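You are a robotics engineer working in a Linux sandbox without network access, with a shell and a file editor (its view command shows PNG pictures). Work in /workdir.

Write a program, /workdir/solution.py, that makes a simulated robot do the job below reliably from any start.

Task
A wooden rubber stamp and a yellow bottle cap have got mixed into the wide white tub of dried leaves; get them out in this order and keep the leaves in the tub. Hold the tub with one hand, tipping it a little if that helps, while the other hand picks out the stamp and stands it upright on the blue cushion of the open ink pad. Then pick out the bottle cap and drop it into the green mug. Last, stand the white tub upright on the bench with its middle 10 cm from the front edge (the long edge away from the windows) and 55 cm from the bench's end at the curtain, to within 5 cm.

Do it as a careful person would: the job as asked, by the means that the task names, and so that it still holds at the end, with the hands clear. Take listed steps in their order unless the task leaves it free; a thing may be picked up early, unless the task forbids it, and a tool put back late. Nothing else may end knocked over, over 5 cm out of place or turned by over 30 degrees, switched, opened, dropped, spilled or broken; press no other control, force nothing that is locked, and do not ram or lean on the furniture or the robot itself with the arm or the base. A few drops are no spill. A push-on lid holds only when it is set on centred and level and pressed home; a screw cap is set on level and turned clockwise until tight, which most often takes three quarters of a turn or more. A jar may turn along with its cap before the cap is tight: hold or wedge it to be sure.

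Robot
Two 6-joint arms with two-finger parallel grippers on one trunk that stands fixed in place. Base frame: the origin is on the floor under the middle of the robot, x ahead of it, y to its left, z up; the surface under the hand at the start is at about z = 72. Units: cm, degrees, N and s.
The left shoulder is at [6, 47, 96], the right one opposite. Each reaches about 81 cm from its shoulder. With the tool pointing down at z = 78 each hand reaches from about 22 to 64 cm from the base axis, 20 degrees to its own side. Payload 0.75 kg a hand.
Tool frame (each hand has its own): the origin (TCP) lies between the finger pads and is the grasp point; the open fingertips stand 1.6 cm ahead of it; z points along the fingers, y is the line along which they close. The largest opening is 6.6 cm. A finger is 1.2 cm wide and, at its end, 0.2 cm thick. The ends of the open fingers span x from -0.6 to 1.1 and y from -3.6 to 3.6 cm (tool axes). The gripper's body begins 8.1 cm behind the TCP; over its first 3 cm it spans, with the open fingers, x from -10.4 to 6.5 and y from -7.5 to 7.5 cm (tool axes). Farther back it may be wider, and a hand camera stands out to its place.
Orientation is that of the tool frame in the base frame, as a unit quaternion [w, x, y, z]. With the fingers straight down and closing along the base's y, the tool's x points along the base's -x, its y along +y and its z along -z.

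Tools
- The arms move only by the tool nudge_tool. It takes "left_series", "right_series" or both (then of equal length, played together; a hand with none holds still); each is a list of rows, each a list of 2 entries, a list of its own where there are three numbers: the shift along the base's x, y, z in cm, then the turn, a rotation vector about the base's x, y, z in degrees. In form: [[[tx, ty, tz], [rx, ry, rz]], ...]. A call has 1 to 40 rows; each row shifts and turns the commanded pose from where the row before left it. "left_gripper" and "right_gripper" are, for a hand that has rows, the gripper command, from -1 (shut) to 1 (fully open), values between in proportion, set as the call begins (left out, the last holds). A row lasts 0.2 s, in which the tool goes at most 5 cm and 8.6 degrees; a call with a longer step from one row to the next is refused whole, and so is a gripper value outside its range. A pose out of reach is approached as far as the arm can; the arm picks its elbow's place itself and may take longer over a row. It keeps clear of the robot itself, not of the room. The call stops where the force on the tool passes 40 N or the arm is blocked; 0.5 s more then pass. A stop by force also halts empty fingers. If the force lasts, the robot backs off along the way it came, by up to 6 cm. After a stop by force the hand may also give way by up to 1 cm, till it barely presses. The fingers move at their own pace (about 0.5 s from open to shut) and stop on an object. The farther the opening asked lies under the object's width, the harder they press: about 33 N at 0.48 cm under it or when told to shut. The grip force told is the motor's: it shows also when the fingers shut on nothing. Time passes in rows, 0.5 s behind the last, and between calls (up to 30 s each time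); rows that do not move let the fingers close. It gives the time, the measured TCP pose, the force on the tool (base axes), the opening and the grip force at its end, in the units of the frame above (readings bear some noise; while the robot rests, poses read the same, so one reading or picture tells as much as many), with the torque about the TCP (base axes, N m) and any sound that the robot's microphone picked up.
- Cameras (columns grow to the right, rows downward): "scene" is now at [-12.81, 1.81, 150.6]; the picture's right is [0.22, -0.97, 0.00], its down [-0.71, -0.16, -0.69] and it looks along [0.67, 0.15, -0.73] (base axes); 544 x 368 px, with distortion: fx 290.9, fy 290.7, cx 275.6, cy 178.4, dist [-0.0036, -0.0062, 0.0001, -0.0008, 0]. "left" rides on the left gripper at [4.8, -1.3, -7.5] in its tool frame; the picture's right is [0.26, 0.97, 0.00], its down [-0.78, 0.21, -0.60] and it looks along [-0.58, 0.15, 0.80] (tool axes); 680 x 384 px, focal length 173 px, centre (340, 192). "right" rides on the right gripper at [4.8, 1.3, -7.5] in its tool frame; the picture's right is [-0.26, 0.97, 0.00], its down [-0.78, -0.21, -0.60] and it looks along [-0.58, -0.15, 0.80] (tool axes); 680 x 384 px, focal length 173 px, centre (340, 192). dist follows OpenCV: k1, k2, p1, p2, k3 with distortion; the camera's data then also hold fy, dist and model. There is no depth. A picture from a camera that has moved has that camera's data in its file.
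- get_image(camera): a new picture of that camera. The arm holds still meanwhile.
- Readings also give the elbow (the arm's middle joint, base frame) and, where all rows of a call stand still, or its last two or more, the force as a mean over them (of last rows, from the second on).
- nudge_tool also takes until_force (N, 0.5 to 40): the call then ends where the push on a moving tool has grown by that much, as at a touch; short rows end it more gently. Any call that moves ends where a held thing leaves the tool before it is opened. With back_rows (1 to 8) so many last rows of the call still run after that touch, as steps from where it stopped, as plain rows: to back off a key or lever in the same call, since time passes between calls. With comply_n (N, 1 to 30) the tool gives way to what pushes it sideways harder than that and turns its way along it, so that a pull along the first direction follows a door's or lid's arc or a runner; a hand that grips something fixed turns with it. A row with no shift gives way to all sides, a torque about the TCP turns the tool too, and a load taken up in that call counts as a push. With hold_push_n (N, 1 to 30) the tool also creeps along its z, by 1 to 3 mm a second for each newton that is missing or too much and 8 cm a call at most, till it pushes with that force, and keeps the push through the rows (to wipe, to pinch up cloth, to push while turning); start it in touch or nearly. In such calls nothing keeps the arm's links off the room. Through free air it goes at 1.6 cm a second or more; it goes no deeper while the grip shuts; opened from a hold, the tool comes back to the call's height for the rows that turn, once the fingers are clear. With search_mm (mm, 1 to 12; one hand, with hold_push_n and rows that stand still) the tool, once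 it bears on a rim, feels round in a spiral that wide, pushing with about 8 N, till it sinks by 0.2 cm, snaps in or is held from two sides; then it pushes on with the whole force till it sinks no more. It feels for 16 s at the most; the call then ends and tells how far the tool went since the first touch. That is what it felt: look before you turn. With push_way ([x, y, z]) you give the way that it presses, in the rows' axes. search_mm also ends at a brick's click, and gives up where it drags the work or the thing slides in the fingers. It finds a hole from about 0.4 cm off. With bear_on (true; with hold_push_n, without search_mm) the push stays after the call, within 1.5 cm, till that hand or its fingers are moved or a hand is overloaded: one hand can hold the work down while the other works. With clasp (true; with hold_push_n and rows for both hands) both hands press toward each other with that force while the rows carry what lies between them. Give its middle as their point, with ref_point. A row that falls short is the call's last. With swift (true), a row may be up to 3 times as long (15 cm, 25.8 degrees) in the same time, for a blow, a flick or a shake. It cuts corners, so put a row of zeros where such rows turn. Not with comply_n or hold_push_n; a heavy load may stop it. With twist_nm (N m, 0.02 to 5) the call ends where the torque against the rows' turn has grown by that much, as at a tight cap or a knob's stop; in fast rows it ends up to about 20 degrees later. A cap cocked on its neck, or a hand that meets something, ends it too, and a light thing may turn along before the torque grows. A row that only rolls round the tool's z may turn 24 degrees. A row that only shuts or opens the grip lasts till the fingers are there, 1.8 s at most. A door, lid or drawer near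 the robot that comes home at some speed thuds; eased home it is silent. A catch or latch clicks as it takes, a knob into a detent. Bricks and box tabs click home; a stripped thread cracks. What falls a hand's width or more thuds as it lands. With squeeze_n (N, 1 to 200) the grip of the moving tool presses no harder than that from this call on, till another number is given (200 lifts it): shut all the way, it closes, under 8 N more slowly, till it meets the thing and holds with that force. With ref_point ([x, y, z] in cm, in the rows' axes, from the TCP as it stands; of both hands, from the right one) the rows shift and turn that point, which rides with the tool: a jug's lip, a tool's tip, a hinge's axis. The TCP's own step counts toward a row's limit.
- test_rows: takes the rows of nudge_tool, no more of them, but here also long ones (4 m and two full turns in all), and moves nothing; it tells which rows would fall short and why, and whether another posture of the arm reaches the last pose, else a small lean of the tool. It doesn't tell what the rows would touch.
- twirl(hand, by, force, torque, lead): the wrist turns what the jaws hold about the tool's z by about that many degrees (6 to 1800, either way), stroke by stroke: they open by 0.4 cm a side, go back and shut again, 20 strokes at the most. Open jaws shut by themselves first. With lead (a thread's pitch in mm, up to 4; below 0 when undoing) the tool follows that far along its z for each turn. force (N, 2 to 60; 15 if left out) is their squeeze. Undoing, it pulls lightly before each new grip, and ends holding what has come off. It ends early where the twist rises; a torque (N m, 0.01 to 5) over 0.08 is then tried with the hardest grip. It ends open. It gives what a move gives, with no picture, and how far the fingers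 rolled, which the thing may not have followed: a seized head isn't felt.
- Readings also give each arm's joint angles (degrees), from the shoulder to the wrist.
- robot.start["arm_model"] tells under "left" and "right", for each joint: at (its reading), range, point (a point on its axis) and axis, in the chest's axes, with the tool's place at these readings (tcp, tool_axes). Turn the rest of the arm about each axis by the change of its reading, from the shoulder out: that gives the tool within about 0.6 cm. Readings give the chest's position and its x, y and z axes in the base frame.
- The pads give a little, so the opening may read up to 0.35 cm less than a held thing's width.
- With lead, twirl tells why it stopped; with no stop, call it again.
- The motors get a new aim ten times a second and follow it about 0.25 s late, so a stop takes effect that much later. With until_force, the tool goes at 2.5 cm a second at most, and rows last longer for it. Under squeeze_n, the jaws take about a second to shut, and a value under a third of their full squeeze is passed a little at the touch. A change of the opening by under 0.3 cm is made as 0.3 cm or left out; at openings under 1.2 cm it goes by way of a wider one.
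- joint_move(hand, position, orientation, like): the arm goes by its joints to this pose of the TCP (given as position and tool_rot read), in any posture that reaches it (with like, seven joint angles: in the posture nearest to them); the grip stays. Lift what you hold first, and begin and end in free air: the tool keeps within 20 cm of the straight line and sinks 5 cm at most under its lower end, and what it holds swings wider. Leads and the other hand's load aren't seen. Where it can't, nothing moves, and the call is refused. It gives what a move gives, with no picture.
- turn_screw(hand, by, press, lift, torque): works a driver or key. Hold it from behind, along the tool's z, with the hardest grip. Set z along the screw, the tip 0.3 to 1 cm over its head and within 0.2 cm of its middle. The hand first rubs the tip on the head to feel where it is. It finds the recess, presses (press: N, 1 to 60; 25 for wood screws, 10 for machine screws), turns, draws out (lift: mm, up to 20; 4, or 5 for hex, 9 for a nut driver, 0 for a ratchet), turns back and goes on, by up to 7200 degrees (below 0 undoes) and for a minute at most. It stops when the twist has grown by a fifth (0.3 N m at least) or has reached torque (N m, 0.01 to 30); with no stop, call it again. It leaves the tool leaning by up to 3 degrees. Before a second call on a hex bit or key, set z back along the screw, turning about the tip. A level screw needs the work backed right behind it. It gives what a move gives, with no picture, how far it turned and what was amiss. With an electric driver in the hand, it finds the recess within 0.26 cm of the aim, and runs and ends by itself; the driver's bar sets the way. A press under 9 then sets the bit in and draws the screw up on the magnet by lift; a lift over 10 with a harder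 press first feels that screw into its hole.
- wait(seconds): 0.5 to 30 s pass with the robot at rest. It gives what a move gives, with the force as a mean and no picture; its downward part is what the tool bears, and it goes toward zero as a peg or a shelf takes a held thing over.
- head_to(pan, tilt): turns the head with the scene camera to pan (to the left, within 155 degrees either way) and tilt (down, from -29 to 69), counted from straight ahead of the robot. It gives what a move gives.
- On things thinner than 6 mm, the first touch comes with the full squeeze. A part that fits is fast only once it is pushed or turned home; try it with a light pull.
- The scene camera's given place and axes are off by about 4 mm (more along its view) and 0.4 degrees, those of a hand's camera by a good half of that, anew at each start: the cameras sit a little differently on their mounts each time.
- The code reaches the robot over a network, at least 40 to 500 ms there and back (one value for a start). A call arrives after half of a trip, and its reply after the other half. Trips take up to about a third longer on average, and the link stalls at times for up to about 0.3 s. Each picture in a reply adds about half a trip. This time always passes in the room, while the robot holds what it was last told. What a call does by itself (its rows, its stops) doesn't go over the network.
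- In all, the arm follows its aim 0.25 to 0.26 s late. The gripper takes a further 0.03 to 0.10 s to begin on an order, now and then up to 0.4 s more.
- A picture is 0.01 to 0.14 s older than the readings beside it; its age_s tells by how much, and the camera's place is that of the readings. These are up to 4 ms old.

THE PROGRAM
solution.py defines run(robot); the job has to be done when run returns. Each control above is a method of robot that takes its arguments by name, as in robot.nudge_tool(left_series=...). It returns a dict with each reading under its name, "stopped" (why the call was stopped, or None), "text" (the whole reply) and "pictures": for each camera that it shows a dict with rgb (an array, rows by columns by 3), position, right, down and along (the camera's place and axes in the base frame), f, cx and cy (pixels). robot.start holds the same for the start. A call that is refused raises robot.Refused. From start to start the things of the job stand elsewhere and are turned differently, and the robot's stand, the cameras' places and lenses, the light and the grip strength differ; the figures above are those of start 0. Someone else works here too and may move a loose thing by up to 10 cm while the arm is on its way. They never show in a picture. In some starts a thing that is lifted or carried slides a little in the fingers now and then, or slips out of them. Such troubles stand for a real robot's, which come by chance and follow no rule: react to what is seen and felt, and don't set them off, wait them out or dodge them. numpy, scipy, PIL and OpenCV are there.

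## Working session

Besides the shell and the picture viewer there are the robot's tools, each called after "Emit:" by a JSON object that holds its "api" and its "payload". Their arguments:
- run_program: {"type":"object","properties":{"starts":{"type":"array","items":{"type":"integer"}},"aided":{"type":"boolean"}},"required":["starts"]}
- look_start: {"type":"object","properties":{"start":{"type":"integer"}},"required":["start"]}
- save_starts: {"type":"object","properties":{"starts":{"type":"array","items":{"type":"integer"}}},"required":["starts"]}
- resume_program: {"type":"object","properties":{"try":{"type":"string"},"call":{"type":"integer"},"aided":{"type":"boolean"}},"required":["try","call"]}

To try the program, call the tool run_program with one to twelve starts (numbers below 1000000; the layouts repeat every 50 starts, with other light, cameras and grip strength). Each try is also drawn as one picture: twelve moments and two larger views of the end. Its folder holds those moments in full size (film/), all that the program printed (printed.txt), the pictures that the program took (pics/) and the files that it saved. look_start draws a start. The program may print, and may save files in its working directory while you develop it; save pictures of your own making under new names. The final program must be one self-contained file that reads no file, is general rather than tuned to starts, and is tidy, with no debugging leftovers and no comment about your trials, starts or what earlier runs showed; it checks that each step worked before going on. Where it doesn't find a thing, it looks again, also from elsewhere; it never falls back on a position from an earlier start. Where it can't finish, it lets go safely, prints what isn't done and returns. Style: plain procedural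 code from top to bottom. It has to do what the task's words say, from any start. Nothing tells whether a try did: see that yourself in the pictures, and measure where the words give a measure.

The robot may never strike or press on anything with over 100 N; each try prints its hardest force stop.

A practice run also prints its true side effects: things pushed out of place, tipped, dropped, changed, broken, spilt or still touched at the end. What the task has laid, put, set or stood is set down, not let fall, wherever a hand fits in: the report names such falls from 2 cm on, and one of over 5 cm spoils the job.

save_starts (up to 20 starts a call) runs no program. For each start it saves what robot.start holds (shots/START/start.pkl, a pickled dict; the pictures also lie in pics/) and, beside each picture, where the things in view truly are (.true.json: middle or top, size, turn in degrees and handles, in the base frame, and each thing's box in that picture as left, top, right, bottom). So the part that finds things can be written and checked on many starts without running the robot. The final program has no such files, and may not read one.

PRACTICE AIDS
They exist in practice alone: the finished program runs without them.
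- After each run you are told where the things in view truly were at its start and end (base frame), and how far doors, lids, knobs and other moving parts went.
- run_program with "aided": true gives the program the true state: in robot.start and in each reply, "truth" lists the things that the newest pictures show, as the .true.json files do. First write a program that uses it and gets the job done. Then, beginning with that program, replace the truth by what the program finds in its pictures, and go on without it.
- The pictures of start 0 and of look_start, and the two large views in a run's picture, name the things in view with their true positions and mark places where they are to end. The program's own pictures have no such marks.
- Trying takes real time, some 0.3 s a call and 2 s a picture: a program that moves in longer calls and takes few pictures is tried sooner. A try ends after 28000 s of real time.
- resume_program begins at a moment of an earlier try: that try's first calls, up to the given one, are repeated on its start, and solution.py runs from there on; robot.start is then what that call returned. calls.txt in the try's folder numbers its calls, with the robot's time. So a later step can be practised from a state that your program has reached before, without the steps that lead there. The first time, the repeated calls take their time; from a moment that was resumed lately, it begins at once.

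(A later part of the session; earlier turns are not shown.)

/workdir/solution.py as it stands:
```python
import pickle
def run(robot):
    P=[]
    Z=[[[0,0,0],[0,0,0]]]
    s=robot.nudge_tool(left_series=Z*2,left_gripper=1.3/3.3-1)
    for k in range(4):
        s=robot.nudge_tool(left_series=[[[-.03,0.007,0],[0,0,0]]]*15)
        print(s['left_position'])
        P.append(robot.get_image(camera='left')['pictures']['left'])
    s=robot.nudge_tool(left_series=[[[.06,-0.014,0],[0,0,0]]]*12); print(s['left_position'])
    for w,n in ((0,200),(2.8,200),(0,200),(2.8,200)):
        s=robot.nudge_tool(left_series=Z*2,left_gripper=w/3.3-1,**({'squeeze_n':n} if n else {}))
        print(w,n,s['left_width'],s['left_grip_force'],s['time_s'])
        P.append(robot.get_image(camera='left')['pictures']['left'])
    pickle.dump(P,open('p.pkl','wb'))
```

View /tmp/m.png

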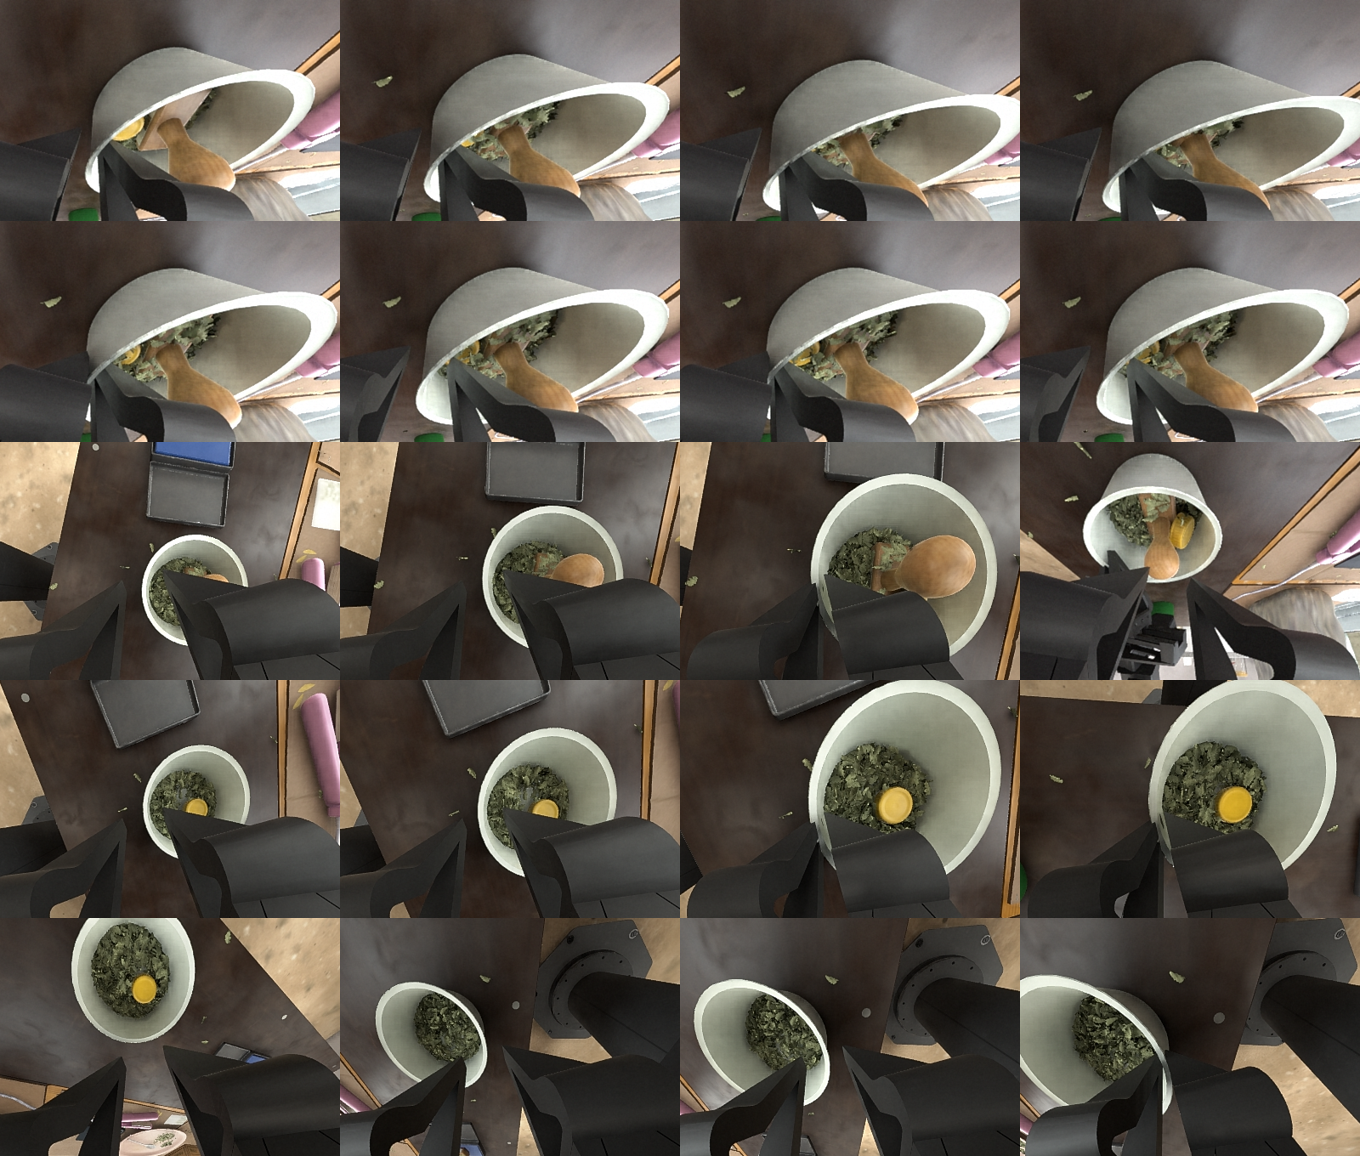

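```bash
cd /workdir && ls . src dev runs && wc -l src/*.py && cat build.py && cat src/10_geometry.py
```

```text
.:
build.py
dev
pics
runs
shots
solution.py
src
start0
tabulate.py

dev:
base.py
cam.py
fake.py
geom0.py
hand.py
mont.py
rim0.py
show.py
showlog.py
showp.py
sol_dev.py
t1.py
t2.py
t3.py
t4.py
t5.py
t6.py
t7.py

runs:
003_start0
004_start0
005_start1
006_start0
007_start0
007_start6
008_start0
009_start0
010_start0
011_start0
012_start0
013_start0

src:
10_geometry.py
20_vision.py
30_planning.py
40_motion.py
50_looking.py
60_task.py
70_debug.py
  169 src/10_geometry.py
  237 src/20_vision.py
  279 src/30_planning.py
  115 src/40_motion.py
  174 src/50_looking.py
  190 src/60_task.py
   31 src/70_debug.py
 1195 total
import glob,sys,re
src=''.join(open(f).read() for f in sorted(glob.glob('/workdir/src/[0-9]*.py')))
open('/workdir/dev/sol_dev.py','w').write(src)
final='--final' in sys.argv
if final:
    src=re.sub(r'(?ms)^#D\{.*?^#D\}\n','',src)
    src=''.join(l for l in src.splitlines(True) if not l.rstrip().endswith('#D'))
if '--lib' not in sys.argv: open('/workdir/solution.py','w').write(src.rstrip()+'\n')
print('lines',src.count('\n'))
"""Get a rubber stamp and a bottle cap out of a tub of leaves, then stand the tub at its place.

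Lengths are in cm and angles in degrees. A pose is a 4 x 4 matrix in the base frame, and most
geometry functions take whole arrays of poses. `job` holds the robot, its last readings and what
has been seen of the things so far.
"""
from types import SimpleNamespace

import cv2
import numpy as np
from scipy.optimize import least_squares
from scipy.spatial.transform import Rotation

# The robot. Joints: waist, shoulder, elbow, forearm roll, wrist pitch, wrist roll.
HANDS = ('left', 'right')
OTHER = {'left': 'right', 'right': 'left'}
SIDE = {'left': 1, 'right': -1}
SHOULDER = {'left': (6, 47, 96), 'right': (6, -47, 96)}
UPPER_ARM, FOREARM, WRIST_TO_TCP = 30.59, 30.0, 19.97
JOINT_FRICTION = np.array([0.2, 1.0, 0.5, 0.25, 0.25, 0.25])  # how far a joint trails its aim
JOINT_DOUBT = np.array([0.7, 1.2, 1.5, 2.0, 2.5, 2.0])        # how far its reading may be off
FULL_OPENING, TIP = 6.6, 1.6
PLATFORM_FRONT, PLATFORM_TOP = 18.0, 83.3

# The things. Heights are counted from the bench top.
BENCH = 72.0
GOAL_FROM_FRONT, GOAL_FROM_END = 10.0, 55.0
TUB_RADIUS, TUB_HEIGHT, TUB_WALL, TUB_SLOPE, TUB_FLOOR = 5.9, 5.6, 0.5, 12.5, 0.4
MUG_RADIUS, MUG_HEIGHT = 3.9, 9.5
CUSHION_SIZE, CUSHION_HEIGHT = (10.15, 6.35), 1.4
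KNOB_RADIUS, KNOB_HEIGHT = 1.6, 6.2
CAP_RADIUS, CAP_HEIGHT = 1.6, 1.3


class Unfinished(Exception):
    """A step could not be done, although it was tried again."""


# ---------------------------------------------------------------------------------- geometry

def over(x):
    return np.maximum(x, 0)


def norm(v):
    return np.sqrt((np.asarray(v) ** 2).sum(-1))


def wrap(angle, period=360):
    return (angle + period / 2) % period - period / 2


def azimuth(v):
    return np.degrees(np.arctan2(v[..., 1], v[..., 0]))


def shift(x, y, z):
    x, y, z = np.broadcast_arrays(x, y, z)
    pose = np.tile(np.eye(4), x.shape + (1, 1))
    pose[..., :3, 3] = np.stack([x, y, z], -1)
    return pose


def turn(axis, angle):
    angle = np.radians(angle)
    i, j = {'x': (1, 2), 'y': (2, 0), 'z': (0, 1)}[axis]
    pose = np.tile(np.eye(4), np.shape(angle) + (1, 1))
    pose[..., i, i] = pose[..., j, j] = np.cos(angle)
    pose[..., j, i] = np.sin(angle)
    pose[..., i, j] = -np.sin(angle)
    return pose


def twist(x, y, z):
    return turn('z', z) @ turn('y', y) @ turn('x', x)


def place_of(pose):
    return pose[..., :3, 3]


def at(point):
    return shift(*np.moveaxis(np.asarray(point, float), -1, 0))


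def yaw_of(pose):
    return azimuth(pose[..., :3, 0])


def tilt_of(pose):
    return np.degrees(np.arccos(np.clip(pose[..., 2, 2], -1, 1)))


def apply(pose, points):
    return points @ np.swapaxes(pose[..., :3, :3], -1, -2) + pose[..., None, :3, 3]


def inverse(pose):
    return np.linalg.inv(pose)


def rotation_between(a, b):
    """The rotation vector, about the base's axes, that turns pose a into pose b."""
    turned = b[..., :3, :3] @ np.swapaxes(a[..., :3, :3], -1, -2)
    return Rotation.from_matrix(turned).as_rotvec(degrees=True)


def blend(a, b, shares):
    """Poses on the straight way from a to b."""
    poses = at(place_of(a) + np.outer(shares, place_of(b) - place_of(a)))
    turns = Rotation.from_rotvec(np.outer(shares, rotation_between(a, b)), degrees=True)
    poses[:, :3, :3] = turns.as_matrix() @ a[:3, :3]
    return poses


def pointing(heading, tilt, roll=0):
    """A tool tilted from straight down toward a heading; unrolled, its camera is underneath."""
    return turn('z', heading) @ turn('y', 180 - tilt) @ turn('z', roll)


def tool_pose(hand, joints):
    q = np.moveaxis(joints, -1, 0)
    return (at(SHOULDER[hand]) @ turn('z', q[0]) @ turn('y', q[1]) @ shift(0, 0, UPPER_ARM)
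            @ turn('y', q[2]) @ shift(0, 0, FOREARM)
            @ turn('z', q[3]) @ turn('y', q[4]) @ turn('z', q[5]) @ shift(0, 0, WRIST_TO_TCP))


def wrist_of(hand, pose):
    """The wrist's place as seen from the shoulder."""
    return place_of(pose) - WRIST_TO_TCP * pose[..., :3, 2] - SHOULDER[hand]


def joints_for(hand, pose):
    wrist = wrist_of(hand, pose)
    reach = np.clip(norm(wrist), 5, UPPER_ARM + FOREARM - 0.01)
    line = np.degrees(np.arccos(wrist[..., 2] / norm(wrist)))
    excess = UPPER_ARM ** 2 - FOREARM ** 2
    above = np.degrees(np.arccos((reach ** 2 + excess) / (2 * UPPER_ARM * reach)))
    below = np.degrees(np.arccos((reach ** 2 - excess) / (2 * FOREARM * reach)))
    rest = turn('y', -line - below) @ turn('z', -azimuth(wrist)) @ pose
    return np.stack([azimuth(wrist), line - above, above + below, azimuth(rest[..., :3, 2]),
                     tilt_of(rest), 180 - azimuth(rest[..., 2, :3]) % 360], -1)


def minimise(cost, low, high, samples=1200, rounds=14):
    """Random search in a box that closes in on its best finds; gives the best and its cost."""
    rng = np.random.default_rng(0)
    low, high = np.array(low, float), np.array(high, float)
    tried = rng.uniform(low, high, (samples, len(low)))
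    costs = cost(*tried.T)
    for k in range(rounds):
        best = np.argsort(costs)[:max(6, int(samples / 20 * 0.78 ** k))]
        noise = rng.normal(size=(samples // 6, len(low))) * (high - low) * 0.1 * 0.78 ** k
        fresh = np.clip(tried[rng.choice(best, len(noise))] + noise, low, high)
        tried, costs = np.vstack([tried[best], fresh]), np.r_[costs[best], cost(*fresh.T)]
    return tried[costs.argmin()], costs.min()


def circle(radius, z=0.0, count=16):
    angles = np.linspace(0, 2 * np.pi, count, endpoint=False)
    return np.column_stack([radius * np.cos(angles), radius * np.sin(angles), np.full(count, z)])


def box_edges(low, high, spacing=100):
    """Points along the edges of a box."""
    lines = [np.linspace(a, b, int(np.ceil((b - a) / spacing)) + 1) for a, b in zip(low, high)]
    grid = np.stack(np.meshgrid(*lines), -1).reshape(-1, 3)
    return grid[((grid == low) | (grid == high)).sum(1) >= 2]
```

```bash
cd /workdir && cat src/20_vision.py
```

```text
# ------------------------------------------------------------------------------------ vision

def ring_outline(radius):
    return circle(radius, count=72), circle(1, count=72)


def rectangle_outline(length, width):
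    along = np.linspace(-0.44, 0.44, 18)
    points, normals = [], []
    for sign in (1, -1):
        points += [(a * length, sign * width / 2, 0) for a in along]
        points += [(sign * length / 2, a * width, 0) for a in along]
        normals += [(0, sign, 0)] * len(along) + [(sign, 0, 0)] * len(along)
    return np.array(points), np.array(normals, float)


def ramp(x, zero, one):
    return np.clip((x - zero) / (one - zero), 0, 1)


def colour_map(rgb, colour):
    """How much each pixel has of a colour, from 0 to 1."""
    r, g, b = np.moveaxis(rgb.astype(np.float32), -1, 0)
    if colour == 'white':
        return np.minimum(np.minimum(r, g), b) / 255
    if colour == 'blue':
        return over(b - np.maximum(1.1 * r, g)) / 150
    if colour == 'green':
        return ramp((g - np.maximum(r, b)) / (g + 20), 0.08, 0.22)
    hue, strength = 60 * (g - b) / np.maximum(r - b, 1), (r - b) / (r + 25)
    if colour == 'yellow':
        return ramp(hue, 35, 41) * ramp(hue, 64, 58) * ramp(strength, 0.32, 0.44) * ramp(r, 50, 80)
    return ramp(hue, 8, 15) * ramp(hue, 42, 36) * ramp(strength, 0.14, 0.25) * ramp(r, 55, 85)


# Things that are found by a level outline: its colour, its shape and its height.
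OUTLINES = {'tub': ('white', ring_outline(TUB_RADIUS), TUB_HEIGHT),
            'mug': ('white', ring_outline(MUG_RADIUS), MUG_HEIGHT),
            'pad': ('blue', rectangle_outline(*CUSHION_SIZE), CUSHION_HEIGHT)}

# Things that are found by their silhouette, as convex parts. The stamp's origin is the middle of
# its knob, with x along the block; the cap's is the middle of its top; the mug's is the middle of
# its rim, with x toward the handle.
STAMP_PARTS = [box_edges((-3, -1.3, -5), (3, 1.3, -4.2)),
               np.vstack([circle(0.65, -4.2), circle(0.65, -2.6)]),
               np.vstack([circle(0.65, -2.6)] + [circle(np.sqrt(KNOB_RADIUS ** 2 - z * z), z)
                                                 for z in (-0.6, 0, 0.6, 1.1, 1.5)])]
CAP_PARTS = [np.vstack([circle(CAP_RADIUS - 0.05, z) for z in (-0.15, 0)])]
MUG_BODY = np.vstack([circle(MUG_RADIUS + 0.5, z) for z in (-MUG_HEIGHT, 0)])
MUG_HANDLE = np.array([(4.4 + 2.9 * np.cos(a), 0, 2.8 * np.sin(a) - 4.2)
                       for a in np.linspace(-1.4, 1.4, 15)])


def view_of(picture, correction=np.eye(4)):
    camera = at(picture['position'])
    camera[:3, :3] = np.column_stack([picture['right'], picture['down'], picture['along']])
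    return SimpleNamespace(rgb=np.asarray(picture['rgb']), camera=correction @ camera,
                           focal=np.array([picture['f'], picture.get('fy', picture['f'])]),
                           centre=np.array([picture['cx'], picture['cy']]),
                           dist=picture.get('dist', (0, 0)))


def project(view, points):
    local = (points - place_of(view.camera)) @ view.camera[:3, :3]
    flat = local[..., :2] / np.maximum(local[..., 2:], 0.1)
    square = np.minimum((flat ** 2).sum(-1, keepdims=True), 2)
    return flat * (1 + view.dist[0] * square + view.dist[1] * square ** 2) * view.focal + view.centre


def sample(image, pixels, outside=np.nan):
    """The image's values between its pixels."""
    flat = pixels.reshape(-1, 2).astype(np.float32)
    grid = np.resize(flat, (len(flat) // 1000 + 1, 1000, 2))
    values = cv2.remap(image, grid, None, cv2.INTER_LINEAR, borderValue=outside)
    return values.ravel()[:len(flat)].reshape(pixels.shape[:-1])


def search_outline(view, image, outline, around, span, heights, yaws):
    """The level poses near a point at which an outline has the best contrast, the best first."""
    points, normals = outline[0][::2], outline[1][::2]
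    xs, ys = (np.arange(-s, s + 0.01, 0.3) for s in np.broadcast_to(span, 2))
    grid = np.stack(np.meshgrid(xs, ys, heights), -1).reshape(-1, 3) + around
    best, best_yaw = np.zeros(len(grid)), np.zeros(len(grid))
    for yaw in yaws:
        inner, outer = (sample(image, project(view, grid[:, None] + apply(turn('z', yaw), ring)))
                        for ring in (points - 0.25 * normals, points + 0.55 * normals))
        score = np.sqrt(np.clip(np.nan_to_num(inner - outer), 0, 0.4)).mean(1)
        best_yaw[score > best] = yaw
        best = np.maximum(best, score)
    found = []
    for _ in range(3):
        k = best.argmax()
        found.append(at(grid[k]) @ turn('z', best_yaw[k]))
        best[norm(grid[:, :2] - grid[k, :2]) < 1.5] = 0
    return found


def refine_outline(view, image, outline, pose, doubt):
    """Fit an outline to the edges near it; gives its pose and the share of it that was seen.

    `doubt` tells how far its height and its tilt may be off.
    """
    points, normals = outline
    scale = view.focal[0] / norm(place_of(pose) - place_of(view.camera))
    change = np.zeros(6)

    def moved(change):
        return at(place_of(pose) + change[:3]) @ twist(*change[3:]) @ turn('z', yaw_of(pose))

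    for reach in (0.6, 0.35, 0.2):
        pixels = project(view, apply(moved(change), points))
        along = project(view, apply(moved(change), points + 0.1 * normals @ turn('z', 90)[:3, :3]))
        across = (along - pixels)[:, ::-1] * (1, -1) / (norm(along - pixels)[:, None] + 1e-9)
        across *= np.sign(((pixels - pixels.mean(0)) * across).sum())
        steps = np.linspace(-1, 1, 41) * max(reach * scale, 1.5)
        probes = pixels[:, None] + steps[:, None] * across[:, None]
        drop = np.nan_to_num(sample(image, probes - 0.8 * across[:, None])
                             - sample(image, probes + 0.8 * across[:, None]))
        best = drop.argmax(1)
        good = (drop.max(1) > 0.06) & (best > 0) & (best < len(steps) - 1)
        edges = probes[np.arange(len(points)), best]

        def misses(change):
            off = ((project(view, apply(moved(change), points)) - edges) * across).sum(1)
            return np.r_[off[good] / 0.4, change / (5, 5, doubt[0], doubt[1], doubt[1], 20)]

        fit = least_squares(misses, change, loss='cauchy', max_nfev=30)
        change = fit.x
    return moved(change), (abs(fit.fun[:-6]) < 2).sum() / len(points)


def find_outline(view, name, around, span, by_hand):
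    """The pose of the tub's rim, the mug's rim or the cushion, and the share of it that was seen."""
    colour, outline, _ = OUTLINES[name]
    image = colour_map(view.rgb, colour)
    starts = search_outline(view, image, outline, around, span, (-1, 0, 1) if by_hand else (0,),
                            np.arange(0, 180, 10) if name == 'pad' else (0,))
    fits = [refine_outline(view, image, outline, pose, (2, 4) if by_hand else (0.05, 0.3))
            for pose in starts]
    return max(fits, key=lambda fit: fit[1])


def close_up(view, target, radius, colour):
    """A colour map as a camera in the same place would show it, looking straight at a target."""
    eye = place_of(view.camera)
    line = target - eye
    camera = at(eye) @ turn('z', azimuth(line)) @ turn('y', np.degrees(np.arccos(line[2] / norm(line))))
    size = int(14 * radius)
    focal = size / 2 * norm(line) / radius
    pixels = np.stack(np.meshgrid(np.arange(size), np.arange(size)), -1) - size / 2
    rays = apply(camera, np.dstack([pixels, np.full((size, size), focal)]).reshape(-1, 3))
    image = sample(colour_map(view.rgb, colour), project(view, rays)).reshape(size, size)
    return SimpleNamespace(image=image, camera=camera, focal=focal, centre=size / 2, dist=(0, 0))


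def silhouette(view, parts):
    """The mask of convex parts whose corners are given as pixels."""
    mask = np.zeros(view.image.shape, np.uint8)
    for corners in parts:
        cv2.fillConvexPoly(mask, cv2.convexHull(np.int32(np.clip(corners, -999, 999) * 16)), 1, shift=4)
    return mask


def fit_solid(view, parts, pose_for, low, high, samples=900):
    """Fit a solid's silhouette to a close-up; gives its pose and the share that has the colour."""
    reward = np.nan_to_num(1.6 * view.image - 0.6)

    def cost(*values):
        poses = pose_for(*values)
        corners = zip(*[project(view, apply(poses, part)) for part in parts])
        return np.array([-(reward * silhouette(view, each)).sum() for each in corners])

    pose = pose_for(*minimise(cost, low, high, samples)[0])
    mask = silhouette(view, [project(view, apply(pose, part)) for part in parts])
    return pose, np.nansum(view.image * mask) / max(mask.sum(), 1)


def top_view(view, image, xs, ys, z):
    """An image laid onto a level plane: rows along x, columns along y."""
    grid = np.stack(np.meshgrid(xs, ys, [z], indexing='ij'), -1)[:, :, 0]
    return sample(image, project(view, grid))


def densest(view, colour, around, span, size):
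    """The spot on a level plane near a point that has the most of a colour, and how much."""
    xs, ys = (c + np.arange(-s, s, 0.25) for c, s in zip(around, np.broadcast_to(span, 2)))
    image = np.nan_to_num(top_view(view, colour_map(view.rgb, colour), xs, ys, around[2]))
    image = cv2.GaussianBlur(image, (0, 0), size / 0.25, borderType=cv2.BORDER_CONSTANT)
    i, j = np.unravel_index(image.argmax(), image.shape)
    return np.array([xs[i], ys[j], around[2]]), image[i, j]


def find_thing(view, name, around, span, by_hand):
    """Like find_outline, but the pad and the mug are first narrowed down by their colour."""
    around = np.r_[around[:2], BENCH + OUTLINES[name][2]]
    if name == 'pad':
        around, span = densest(view, 'blue', around, span, 2.5)[0], 2.5
    if name == 'mug':
        spot, amount = densest(view, 'green', around - (0, 0, 6), np.add(span, 3), 2.5)
        if amount < 0.1:
            return at(around), 0
        around, span = spot + (0, 0, 6), 6
    return find_outline(view, name, around, span, by_hand)


def with_lid(view, pad):
    """The cushion's pose, turned so that the edges of the pad's open lid lie on its +y side."""
    points, normals = rectangle_outline(11, 7.2)
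    free = normals[:, 1] >= 0
    probes = (points + (0, 7.2, -0.8))[free] + np.linspace(-0.9, 0.9, 7)[:, None, None] * normals[free]
    image = colour_map(view.rgb, 'white')
    return max([pad, pad @ turn('z', 180)], key=lambda pose: np.percentile(np.nan_to_num(
        np.ptp(sample(image, project(view, apply(pose, probes))), axis=0)), 35))


def with_handle(view, mug):
    """The mug's pose, turned so that the green beside its body lies on its +x side."""
    green = close_up(view, place_of(mug) - (0, 0, 4), 10, 'green')
    body = silhouette(green, [project(green, apply(mug, MUG_BODY))])
    beside = cv2.GaussianBlur(np.nan_to_num(green.image) * (1 - body), (0, 0), 2)
    poses = mug @ turn('z', np.arange(0, 360, 6))
    return poses[np.nansum(sample(beside, project(green, apply(poses, MUG_HANDLE))), 1).argmax()]


def first_step(profiles, places):
    """Where profiles that run from the dark bench outward turn bright, and how many agree on it."""
    inside = np.stack([profiles[:, k:k - 14] for k in range(6)]).max(0)
    outside = np.stack([profiles[:, k:k - 14] for k in range(8, 14)]).min(0)
    edges = (outside > 1.45 * inside + 15) & (outside > 90)
    found = places[7 + edges.argmax(1)][edges.any(1)]
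    if not len(found):
        return None, 0
    agree = abs(found[:, None] - found) < 0.8
    group = agree[agree.sum(1).argmax()]
    return np.median(found[group]), group.sum()
```

```bash
cd /workdir && cat src/30_planning.py
```

```text
# ---------------------------------------------------------------------------------- planning

def hand_boxes(hand):
    """The gripper's rail, its camera, the bracket opposite and the wrist, in the tool frame."""
    camera = sorted((-0.4 * SIDE[hand], -2.6 * SIDE[hand]))
    return [((-3.2, -7.4, -11.2), (2.2, 7.4, -8)), ((2.2, camera[0], -9), (6.5, camera[1], -6.8)),
            ((-11.3, -2.3, -14), (-3.2, 2.3, -8.1)), ((-3.2, -3.2, -23), (3.2, 3.2, -11.2))]


BODY_POINTS = {hand: np.vstack([box_edges(*box, spacing=3.1) for box in hand_boxes(hand)])
               for hand in HANDS}
STAMP_POINTS = np.vstack([box_edges((-3.1, -1.3, -KNOB_HEIGHT), (3.1, 1.3, -4.2), 3.2),
                          circle(KNOB_RADIUS, count=6), [(0, 0, KNOB_RADIUS)]])
TUB_POINTS = np.vstack([circle(TUB_RADIUS, count=24), circle(4.7, -TUB_HEIGHT, count=24)])


def finger_points(opening):
    back = np.array([0, 1.2, 2.5, 3.8, 5.2, 6.7])
    half_width, thickness = 0.6 + 0.33 * back, 0.2 + 0.345 * back
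    return np.vstack([np.column_stack([0.2 + a * half_width, b * (opening / 2 + c * thickness),
                                       TIP - back])
                      for a in (-1, 1) for b in (-1, 1) for c in (0, 1)])


def hand_points(hand, opening):
    return np.vstack([finger_points(opening), BODY_POINTS[hand]])


def outside(*excess):
    """The distance to a solid from the excesses over its bounds; below zero inside it."""
    return np.sqrt(sum(over(e) ** 2 for e in excess)) + np.minimum(np.maximum.reduce(excess), 0)


def coordinates(points, frame=np.eye(4)):
    return np.ascontiguousarray(np.moveaxis(apply(inverse(frame), points), -1, 0), np.float32)


def to_box(xyz, low, high):
    return outside(*[np.maximum(a - c, c - b) for c, a, b in zip(xyz, low, high)])


def to_hand(points, hand, pose, opening):
    x, y, z = xyz = coordinates(points, pose)
    back, aside = TIP - z, abs(y) - opening / 2
    fingers = outside(0.95 * (abs(x - 0.2) - np.minimum(0.6 + 0.33 * back, 2.8)),
                      np.maximum(0.95 * (aside - np.minimum(0.2 + 0.345 * back, 2.7)), -aside),
                      np.maximum(-back, back - 9.7))
    return np.minimum.reduce([fingers] + [to_box(xyz, *box) for box in hand_boxes(hand)])


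def to_tub_wall(points, tub):
    x, y, z = coordinates(points, tub)
    middle = TUB_RADIUS - TUB_WALL / 2 + np.tan(np.radians(TUB_SLOPE)) * np.minimum(z, 0)
    return outside(abs(np.hypot(x, y) - middle) - TUB_WALL / 2, z)


def to_things(job, points, skip=()):
    """The distance from each point to the surroundings and to the things that are not skipped."""
    x, _, z = coordinates(points)
    gaps = [np.maximum(x - PLATFORM_FRONT, z - PLATFORM_TOP)]
    if job.front is not None:   # the back half of the bench is cluttered, low at first, then high
        gaps += [np.maximum(job.front + 29 - x, z - BENCH - 3), job.front + 41 - x]
    if job.pad is not None:
        gaps.append(to_box(coordinates(points, job.pad), (-5.5, -3.6, -9), (5.5, 10.8, 0.2)))
    if job.mug is not None:
        mug = coordinates(points, job.mug)
        gaps += [outside(np.hypot(mug[0], mug[1]) - MUG_RADIUS - 0.5, mug[2]),
                 to_box(mug, (0, -1.5, -12), (8, 1.5, -1))]
    if 'bench' not in skip:
        gaps.append(z - BENCH)
    if 'tub' not in skip and job.tub is not None:
        gaps.append(to_tub_wall(points, job.tub))
    if 'stamp' not in skip and job.stamp is not None:
        stamp = coordinates(points, job.stamp)
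        gaps += [to_box(stamp, (-3.1, -1.3, -KNOB_HEIGHT), (3.1, 1.3, -4.2)),
                 outside(np.hypot(stamp[0], stamp[1]) - KNOB_RADIUS, abs(stamp[2] + 2) - 3.6)]
    return np.minimum.reduce(gaps)


def room(job, hand, pose, opening, skip=()):
    """How much room a hand has beyond its margin, which grows from the fingertips backward."""
    points = hand_points(hand, opening)
    margin = np.minimum(0.2 + 0.16 * (TIP - points[:, 2]), 1.5)
    return (to_things(job, apply(pose, points), skip) - margin).min(-1)


def between_hands(hand, pose, opening, other_pose, other_opening):
    other = OTHER[hand]
    ours = to_hand(apply(pose, hand_points(hand, opening)), other, other_pose, other_opening)
    theirs = to_hand(apply(other_pose, hand_points(other, other_opening)), hand, pose, opening)
    return np.minimum(ours.min(-1), theirs.min(-1))


def strain(hand, pose):
    """A cost for poses near the end of the arm's reach, a joint's stop or a straight wrist."""
    _, shoulder, elbow, forearm, pitch, roll = np.moveaxis(joints_for(hand, pose), -1, 0)
    return (over(norm(wrist_of(hand, pose)) - 55) ** 2 / 6 + over(shoulder - 60) ** 2 / 20
            + over(elbow - 145) ** 2 / 40 + over(30 - pitch) ** 2 / 60 + over(pitch - 108) ** 2 / 50
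            + over(abs(forearm) - 120) ** 2 / 300 + over(abs(roll) - 150) ** 2 / 80)


def awkwardness(job, hand, pose, opening, skip=()):
    return strain(hand, pose) + 2 * over(-room(job, hand, pose, opening, skip)) ** 2


def crowding(job, hand, pose, opening):
    """A cost for coming near the other hand where that one is now."""
    other = OTHER[hand]
    gap = between_hands(hand, pose, opening, pose_now(job, other), opening_of(job, other))
    return over(2.5 - gap) ** 2


def rim_grip(where, lean, flip, height=0.0):
    """The tool's pose, in the tub's frame, that pinches the wall at the azimuth `where`.

    The fingers lie flat on the wall and lean along it; the more they lean, the less deep they
    can go, since the wall is round. `height` lifts the tool along the wall.
    """
    depth, angle = np.interp(abs(lean), (25, 55), (2.0, 1.2)), np.radians(abs(lean))
    behind = depth / np.tan(np.radians(72) - angle)
    bulge = (behind + 1.2 * np.cos(angle)) ** 2 / (8 * TUB_RADIUS)
    return (turn('z', where) @ shift(TUB_RADIUS - TUB_WALL / 2 - bulge / 2, 0, 0) @ turn('y', TUB_SLOPE)
            @ shift(0, np.sign(lean) * np.minimum(abs(lean) / 15, 1) * behind / 2,
                    height - depth + 0.6 * np.sin(angle))
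            @ turn('x', lean) @ turn('y', 180) @ turn('z', 90 + 180 * np.round(flip))
            @ shift(-0.2, 0, -TIP))


RIM_OPENING, CAP_OPENING, STAMP_LIFT = 2.8, 4.2, 6.6


def plan_view(job, hand, target, distance, steep=20):
    """A pose from which the hand's camera looks down at a point, ahead of the open fingers."""
    def pose_for(heading, tilt, roll):
        return at(target) @ pointing(heading, tilt, roll) @ shift(-2.5, 0, -distance)

    def cost(*values):
        pose = pose_for(*values)
        line = apply(pose, np.array([[4.8, 0, -7.5]]))[:, 0] - target
        slant = np.degrees(np.arccos(line[:, 2] / norm(line)))
        turning = norm(joints_for(hand, pose) - joints_now(job, hand)) / 200
        return (awkwardness(job, hand, pose, FULL_OPENING) + crowding(job, hand, pose, FULL_OPENING)
                + (over(slant - steep) / 15) ** 2 + turning ** 2)

    return pose_for(*minimise(cost, (-180, 0, -180), (180, 45, 180), 600)[0])


def stamp_grasp(heading, tilt, roll):
    """The tool's pose in the stamp's frame."""
    return pointing(heading, tilt, roll) @ shift(-0.2, 0, 0.3)


def stamp_on_pad(job, half_turn, askew=0):
    return job.pad @ turn('z', 180 * np.round(half_turn) + askew) @ shift(0, 0, KNOB_HEIGHT)


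def tub_room(job, tub):
    """How far the tub would be from other things; the stamp counts only once it is out."""
    skip = ['tub', 'bench'] + ['stamp'] * in_tub(job, job.stamp)
    return to_things(job, apply(tub, TUB_POINTS), skip).min(-1)


def in_tub(job, thing):
    return bool(thing is not None and norm((place_of(thing) - place_of(job.tub))[:2]) < TUB_RADIUS + 0.5)


def station_cost(job, tub):
    """The cost of standing the tub somewhere for a while: clear of things and not yet at its goal."""
    spare = tub_room(job, tub)
    spot = place_of(tub)[:, :2]
    return (over(1.5 - spare) ** 2 + over(8 - norm(spot - job.goal)) ** 2
            + over(job.front + 9 - spot[:, 0]) ** 2 + (norm(spot - place_of(job.tub)[:2]) / 30) ** 2)


def plan_stamp(job, with_hold, may_move):
    """Choose the left hand's grasp on the knob, the right hand's on the tub and the tub's place."""
    def cost(heading, tilt, roll, half_turn, askew, where, lean, flip, x, y):
        grasp, moved = stamp_grasp(heading, tilt, roll), shift(x, y, 0)
        taken = moved @ job.stamp @ grasp
        lifted = shift(0, 0, STAMP_LIFT) @ taken
        placed = stamp_on_pad(job, half_turn, askew) @ grasp
        swing = norm(joints_for('left', lifted) - joints_for('left', placed)) / 250
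        wall = to_tub_wall(apply(job.stamp @ grasp, hand_points('left', FULL_OPENING)), job.tub)
        total = (awkwardness(job, 'left', taken, FULL_OPENING, ['stamp', 'tub'])
                 + awkwardness(job, 'left', placed, FULL_OPENING, ['stamp'])
                 + strain('left', taken @ shift(0, 0, -6)) + strain('left', shift(0, 0, 4) @ placed)
                 + 2 * over(0.9 - wall.min(-1)) ** 2
                 + swing ** 2 + (askew / 14) ** 2 + ((tilt - 30) / 40) ** 2 + (roll / 50) ** 2)
        hold = pose_now(job, 'right')
        if with_hold:
            hold = moved @ job.tub @ rim_grip(where, lean, flip)
            total += awkwardness(job, 'right', hold, RIM_OPENING, ['tub', 'stamp']) + (lean / 80) ** 2
            total += strain('right', moved @ job.tub @ rim_grip(where, lean, flip, 7))
        if may_move:
            total += station_cost(job, moved @ job.tub)
        stamps = [apply(shift(x, y, z) @ job.stamp, STAMP_POINTS) for z in (0, STAMP_LIFT)]
        gaps = [between_hands('left', pose, FULL_OPENING, hold, 1) for pose in (taken, lifted)]
        gaps += [to_hand(points, 'right', hold, 1).min(-1) + 0.5 for points in stamps]
        return total + over(2.2 - np.minimum.reduce(gaps)) ** 2

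    free = 12 * may_move
    best, price = minimise(cost, (-180, 5, -40, 0, -10, -290, -54, 0, -free, -free),
                           (180, 62, 40, 1, 10, -50, 54, 1, free, free), 7000 if with_hold else 1500, 18)
    return SimpleNamespace(grasp=stamp_grasp(*best[:3]), half_turn=best[3], askew=best[4],
                           best=best,  #D
                           grip=best[5:8], tub=shift(*best[8:], 0) @ job.tub, price=price)


def cap_grasp(heading, tilt, flip):
    """The tool's pose in the cap's frame, with the fingertips just above the cap's foot."""
    low = 0.25 + 0.6 * np.sin(np.radians(tilt)) - CAP_HEIGHT
    return shift(0, 0, low) @ pointing(heading, tilt, 180 * np.round(flip)) @ shift(-0.2, 0, -TIP)


def cap_cost(job, tub, taken, hold):
    """The cost of taking the cap out of the tub with the right hand while the left one holds."""
    fingers = to_tub_wall(apply(taken, finger_points(CAP_OPENING)), tub).min(-1)
    body = to_tub_wall(apply(taken, BODY_POINTS['right']), tub).min(-1)
    total = (awkwardness(job, 'right', taken, CAP_OPENING, ['tub'])
             + strain('right', taken @ shift(0, 0, -7))
             + 12 * over(0.5 - fingers) ** 2 + over(1.2 - body) ** 2)
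    if hold is not None:
        total += awkwardness(job, 'left', hold, RIM_OPENING, ['tub'])
        total += 3 * over(1.1 - between_hands('right', taken, CAP_OPENING, hold, 0.9)) ** 2
    return total


def plan_cap(job, with_hold, may_move):
    """Choose both grasps for the cap and, if the tub may be moved, where it should stand."""
    cap = at(place_of(inverse(job.tub) @ job.cap))
    side = azimuth(place_of(cap))

    def tub_for(x, y, yaw):
        return shift(x, y, 0) @ job.tub @ turn('z', yaw)

    def cost(heading, tilt, flip, where, lean, hold_flip, x, y, yaw):
        tub = tub_for(x, y, yaw)
        hold = tub @ rim_grip(side + where, lean, hold_flip) if with_hold else None
        total = cap_cost(job, tub, tub @ cap @ cap_grasp(side + heading, tilt, flip), hold)
        return total + station_cost(job, tub) + (yaw / 200) ** 2 if may_move else total

    free = np.array([16, 16, 150]) * may_move
    options = [minimise(cost, np.r_[-40, 12, 0, -45, lean - 10, 0, -free],
                        np.r_[40, 34, 1, 45, lean + 10, 1, free], 5000 if may_move else 1500, 18)
               for lean in ((-48, 48) if with_hold else (0,))]
    best, price = min(options, key=lambda option: option[1])
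    return SimpleNamespace(grasp=cap_grasp(yaw_of(job.tub) + side + best[0], *best[1:3]),
                           grip=(side + best[3], *best[4:6]), tub=tub_for(*best[6:]), price=price,
                           best=best,  #D
                           yaw=best[8])


def tub_path(start, end, yaw, bow, shares):
    """The tub's poses on a way that may bow to one side; one row of poses for each share."""
    line = end - place_of(start)[:2]
    aside = line[..., ::-1] * (-1, 1) / (norm(line)[..., None] + 1e-6) * np.asarray(bow)[..., None]
    steps = [line * s + aside * np.sin(np.pi * s) for s in shares]
    return np.array([shift(step[..., 0], step[..., 1], 0) @ start @ turn('z', yaw * s)
                     for step, s in zip(steps, shares)])


def plan_carry(job, hand, end, yaw):
    """Choose a grip and a way to take the tub to a spot, turned by `yaw` unless that is None."""
    def cost(where, lean, flip, x, y, turned, bow):
        tubs = tub_path(job.tub, end + np.column_stack([x, y]), turned, bow, np.linspace(0, 1, 5))
        holds = tubs @ rim_grip(where, lean, flip)
        spare = tub_room(job, tubs[1:])
        total = (awkwardness(job, hand, holds, RIM_OPENING, ['tub']).max(0)
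                 + strain(hand, tubs[[0, -1]] @ rim_grip(where, lean, flip, 6)).sum(0)
                 + 2 * over(1.2 - spare.min(0)) ** 2 + (x * x + y * y) / 3 + (bow / 15) ** 2
                 + (lean / 70) ** 2)
        rolls = abs(np.diff(joints_for(hand, holds), axis=0)).max((0, 2))
        return total + over(rolls - 50) / 10 + (turned / 200 if yaw is None else (turned - yaw) / 12) ** 2

    best, price = minimise(cost, (-180, -42, 0, -3, -3, -150, -9), (180, 42, 1, 3, 3, 150, 9), 1200, 18)
    return SimpleNamespace(hand=hand, grip=best[:3], end=end + best[3:5], yaw=best[5], bow=best[6],
                           price=price)
```

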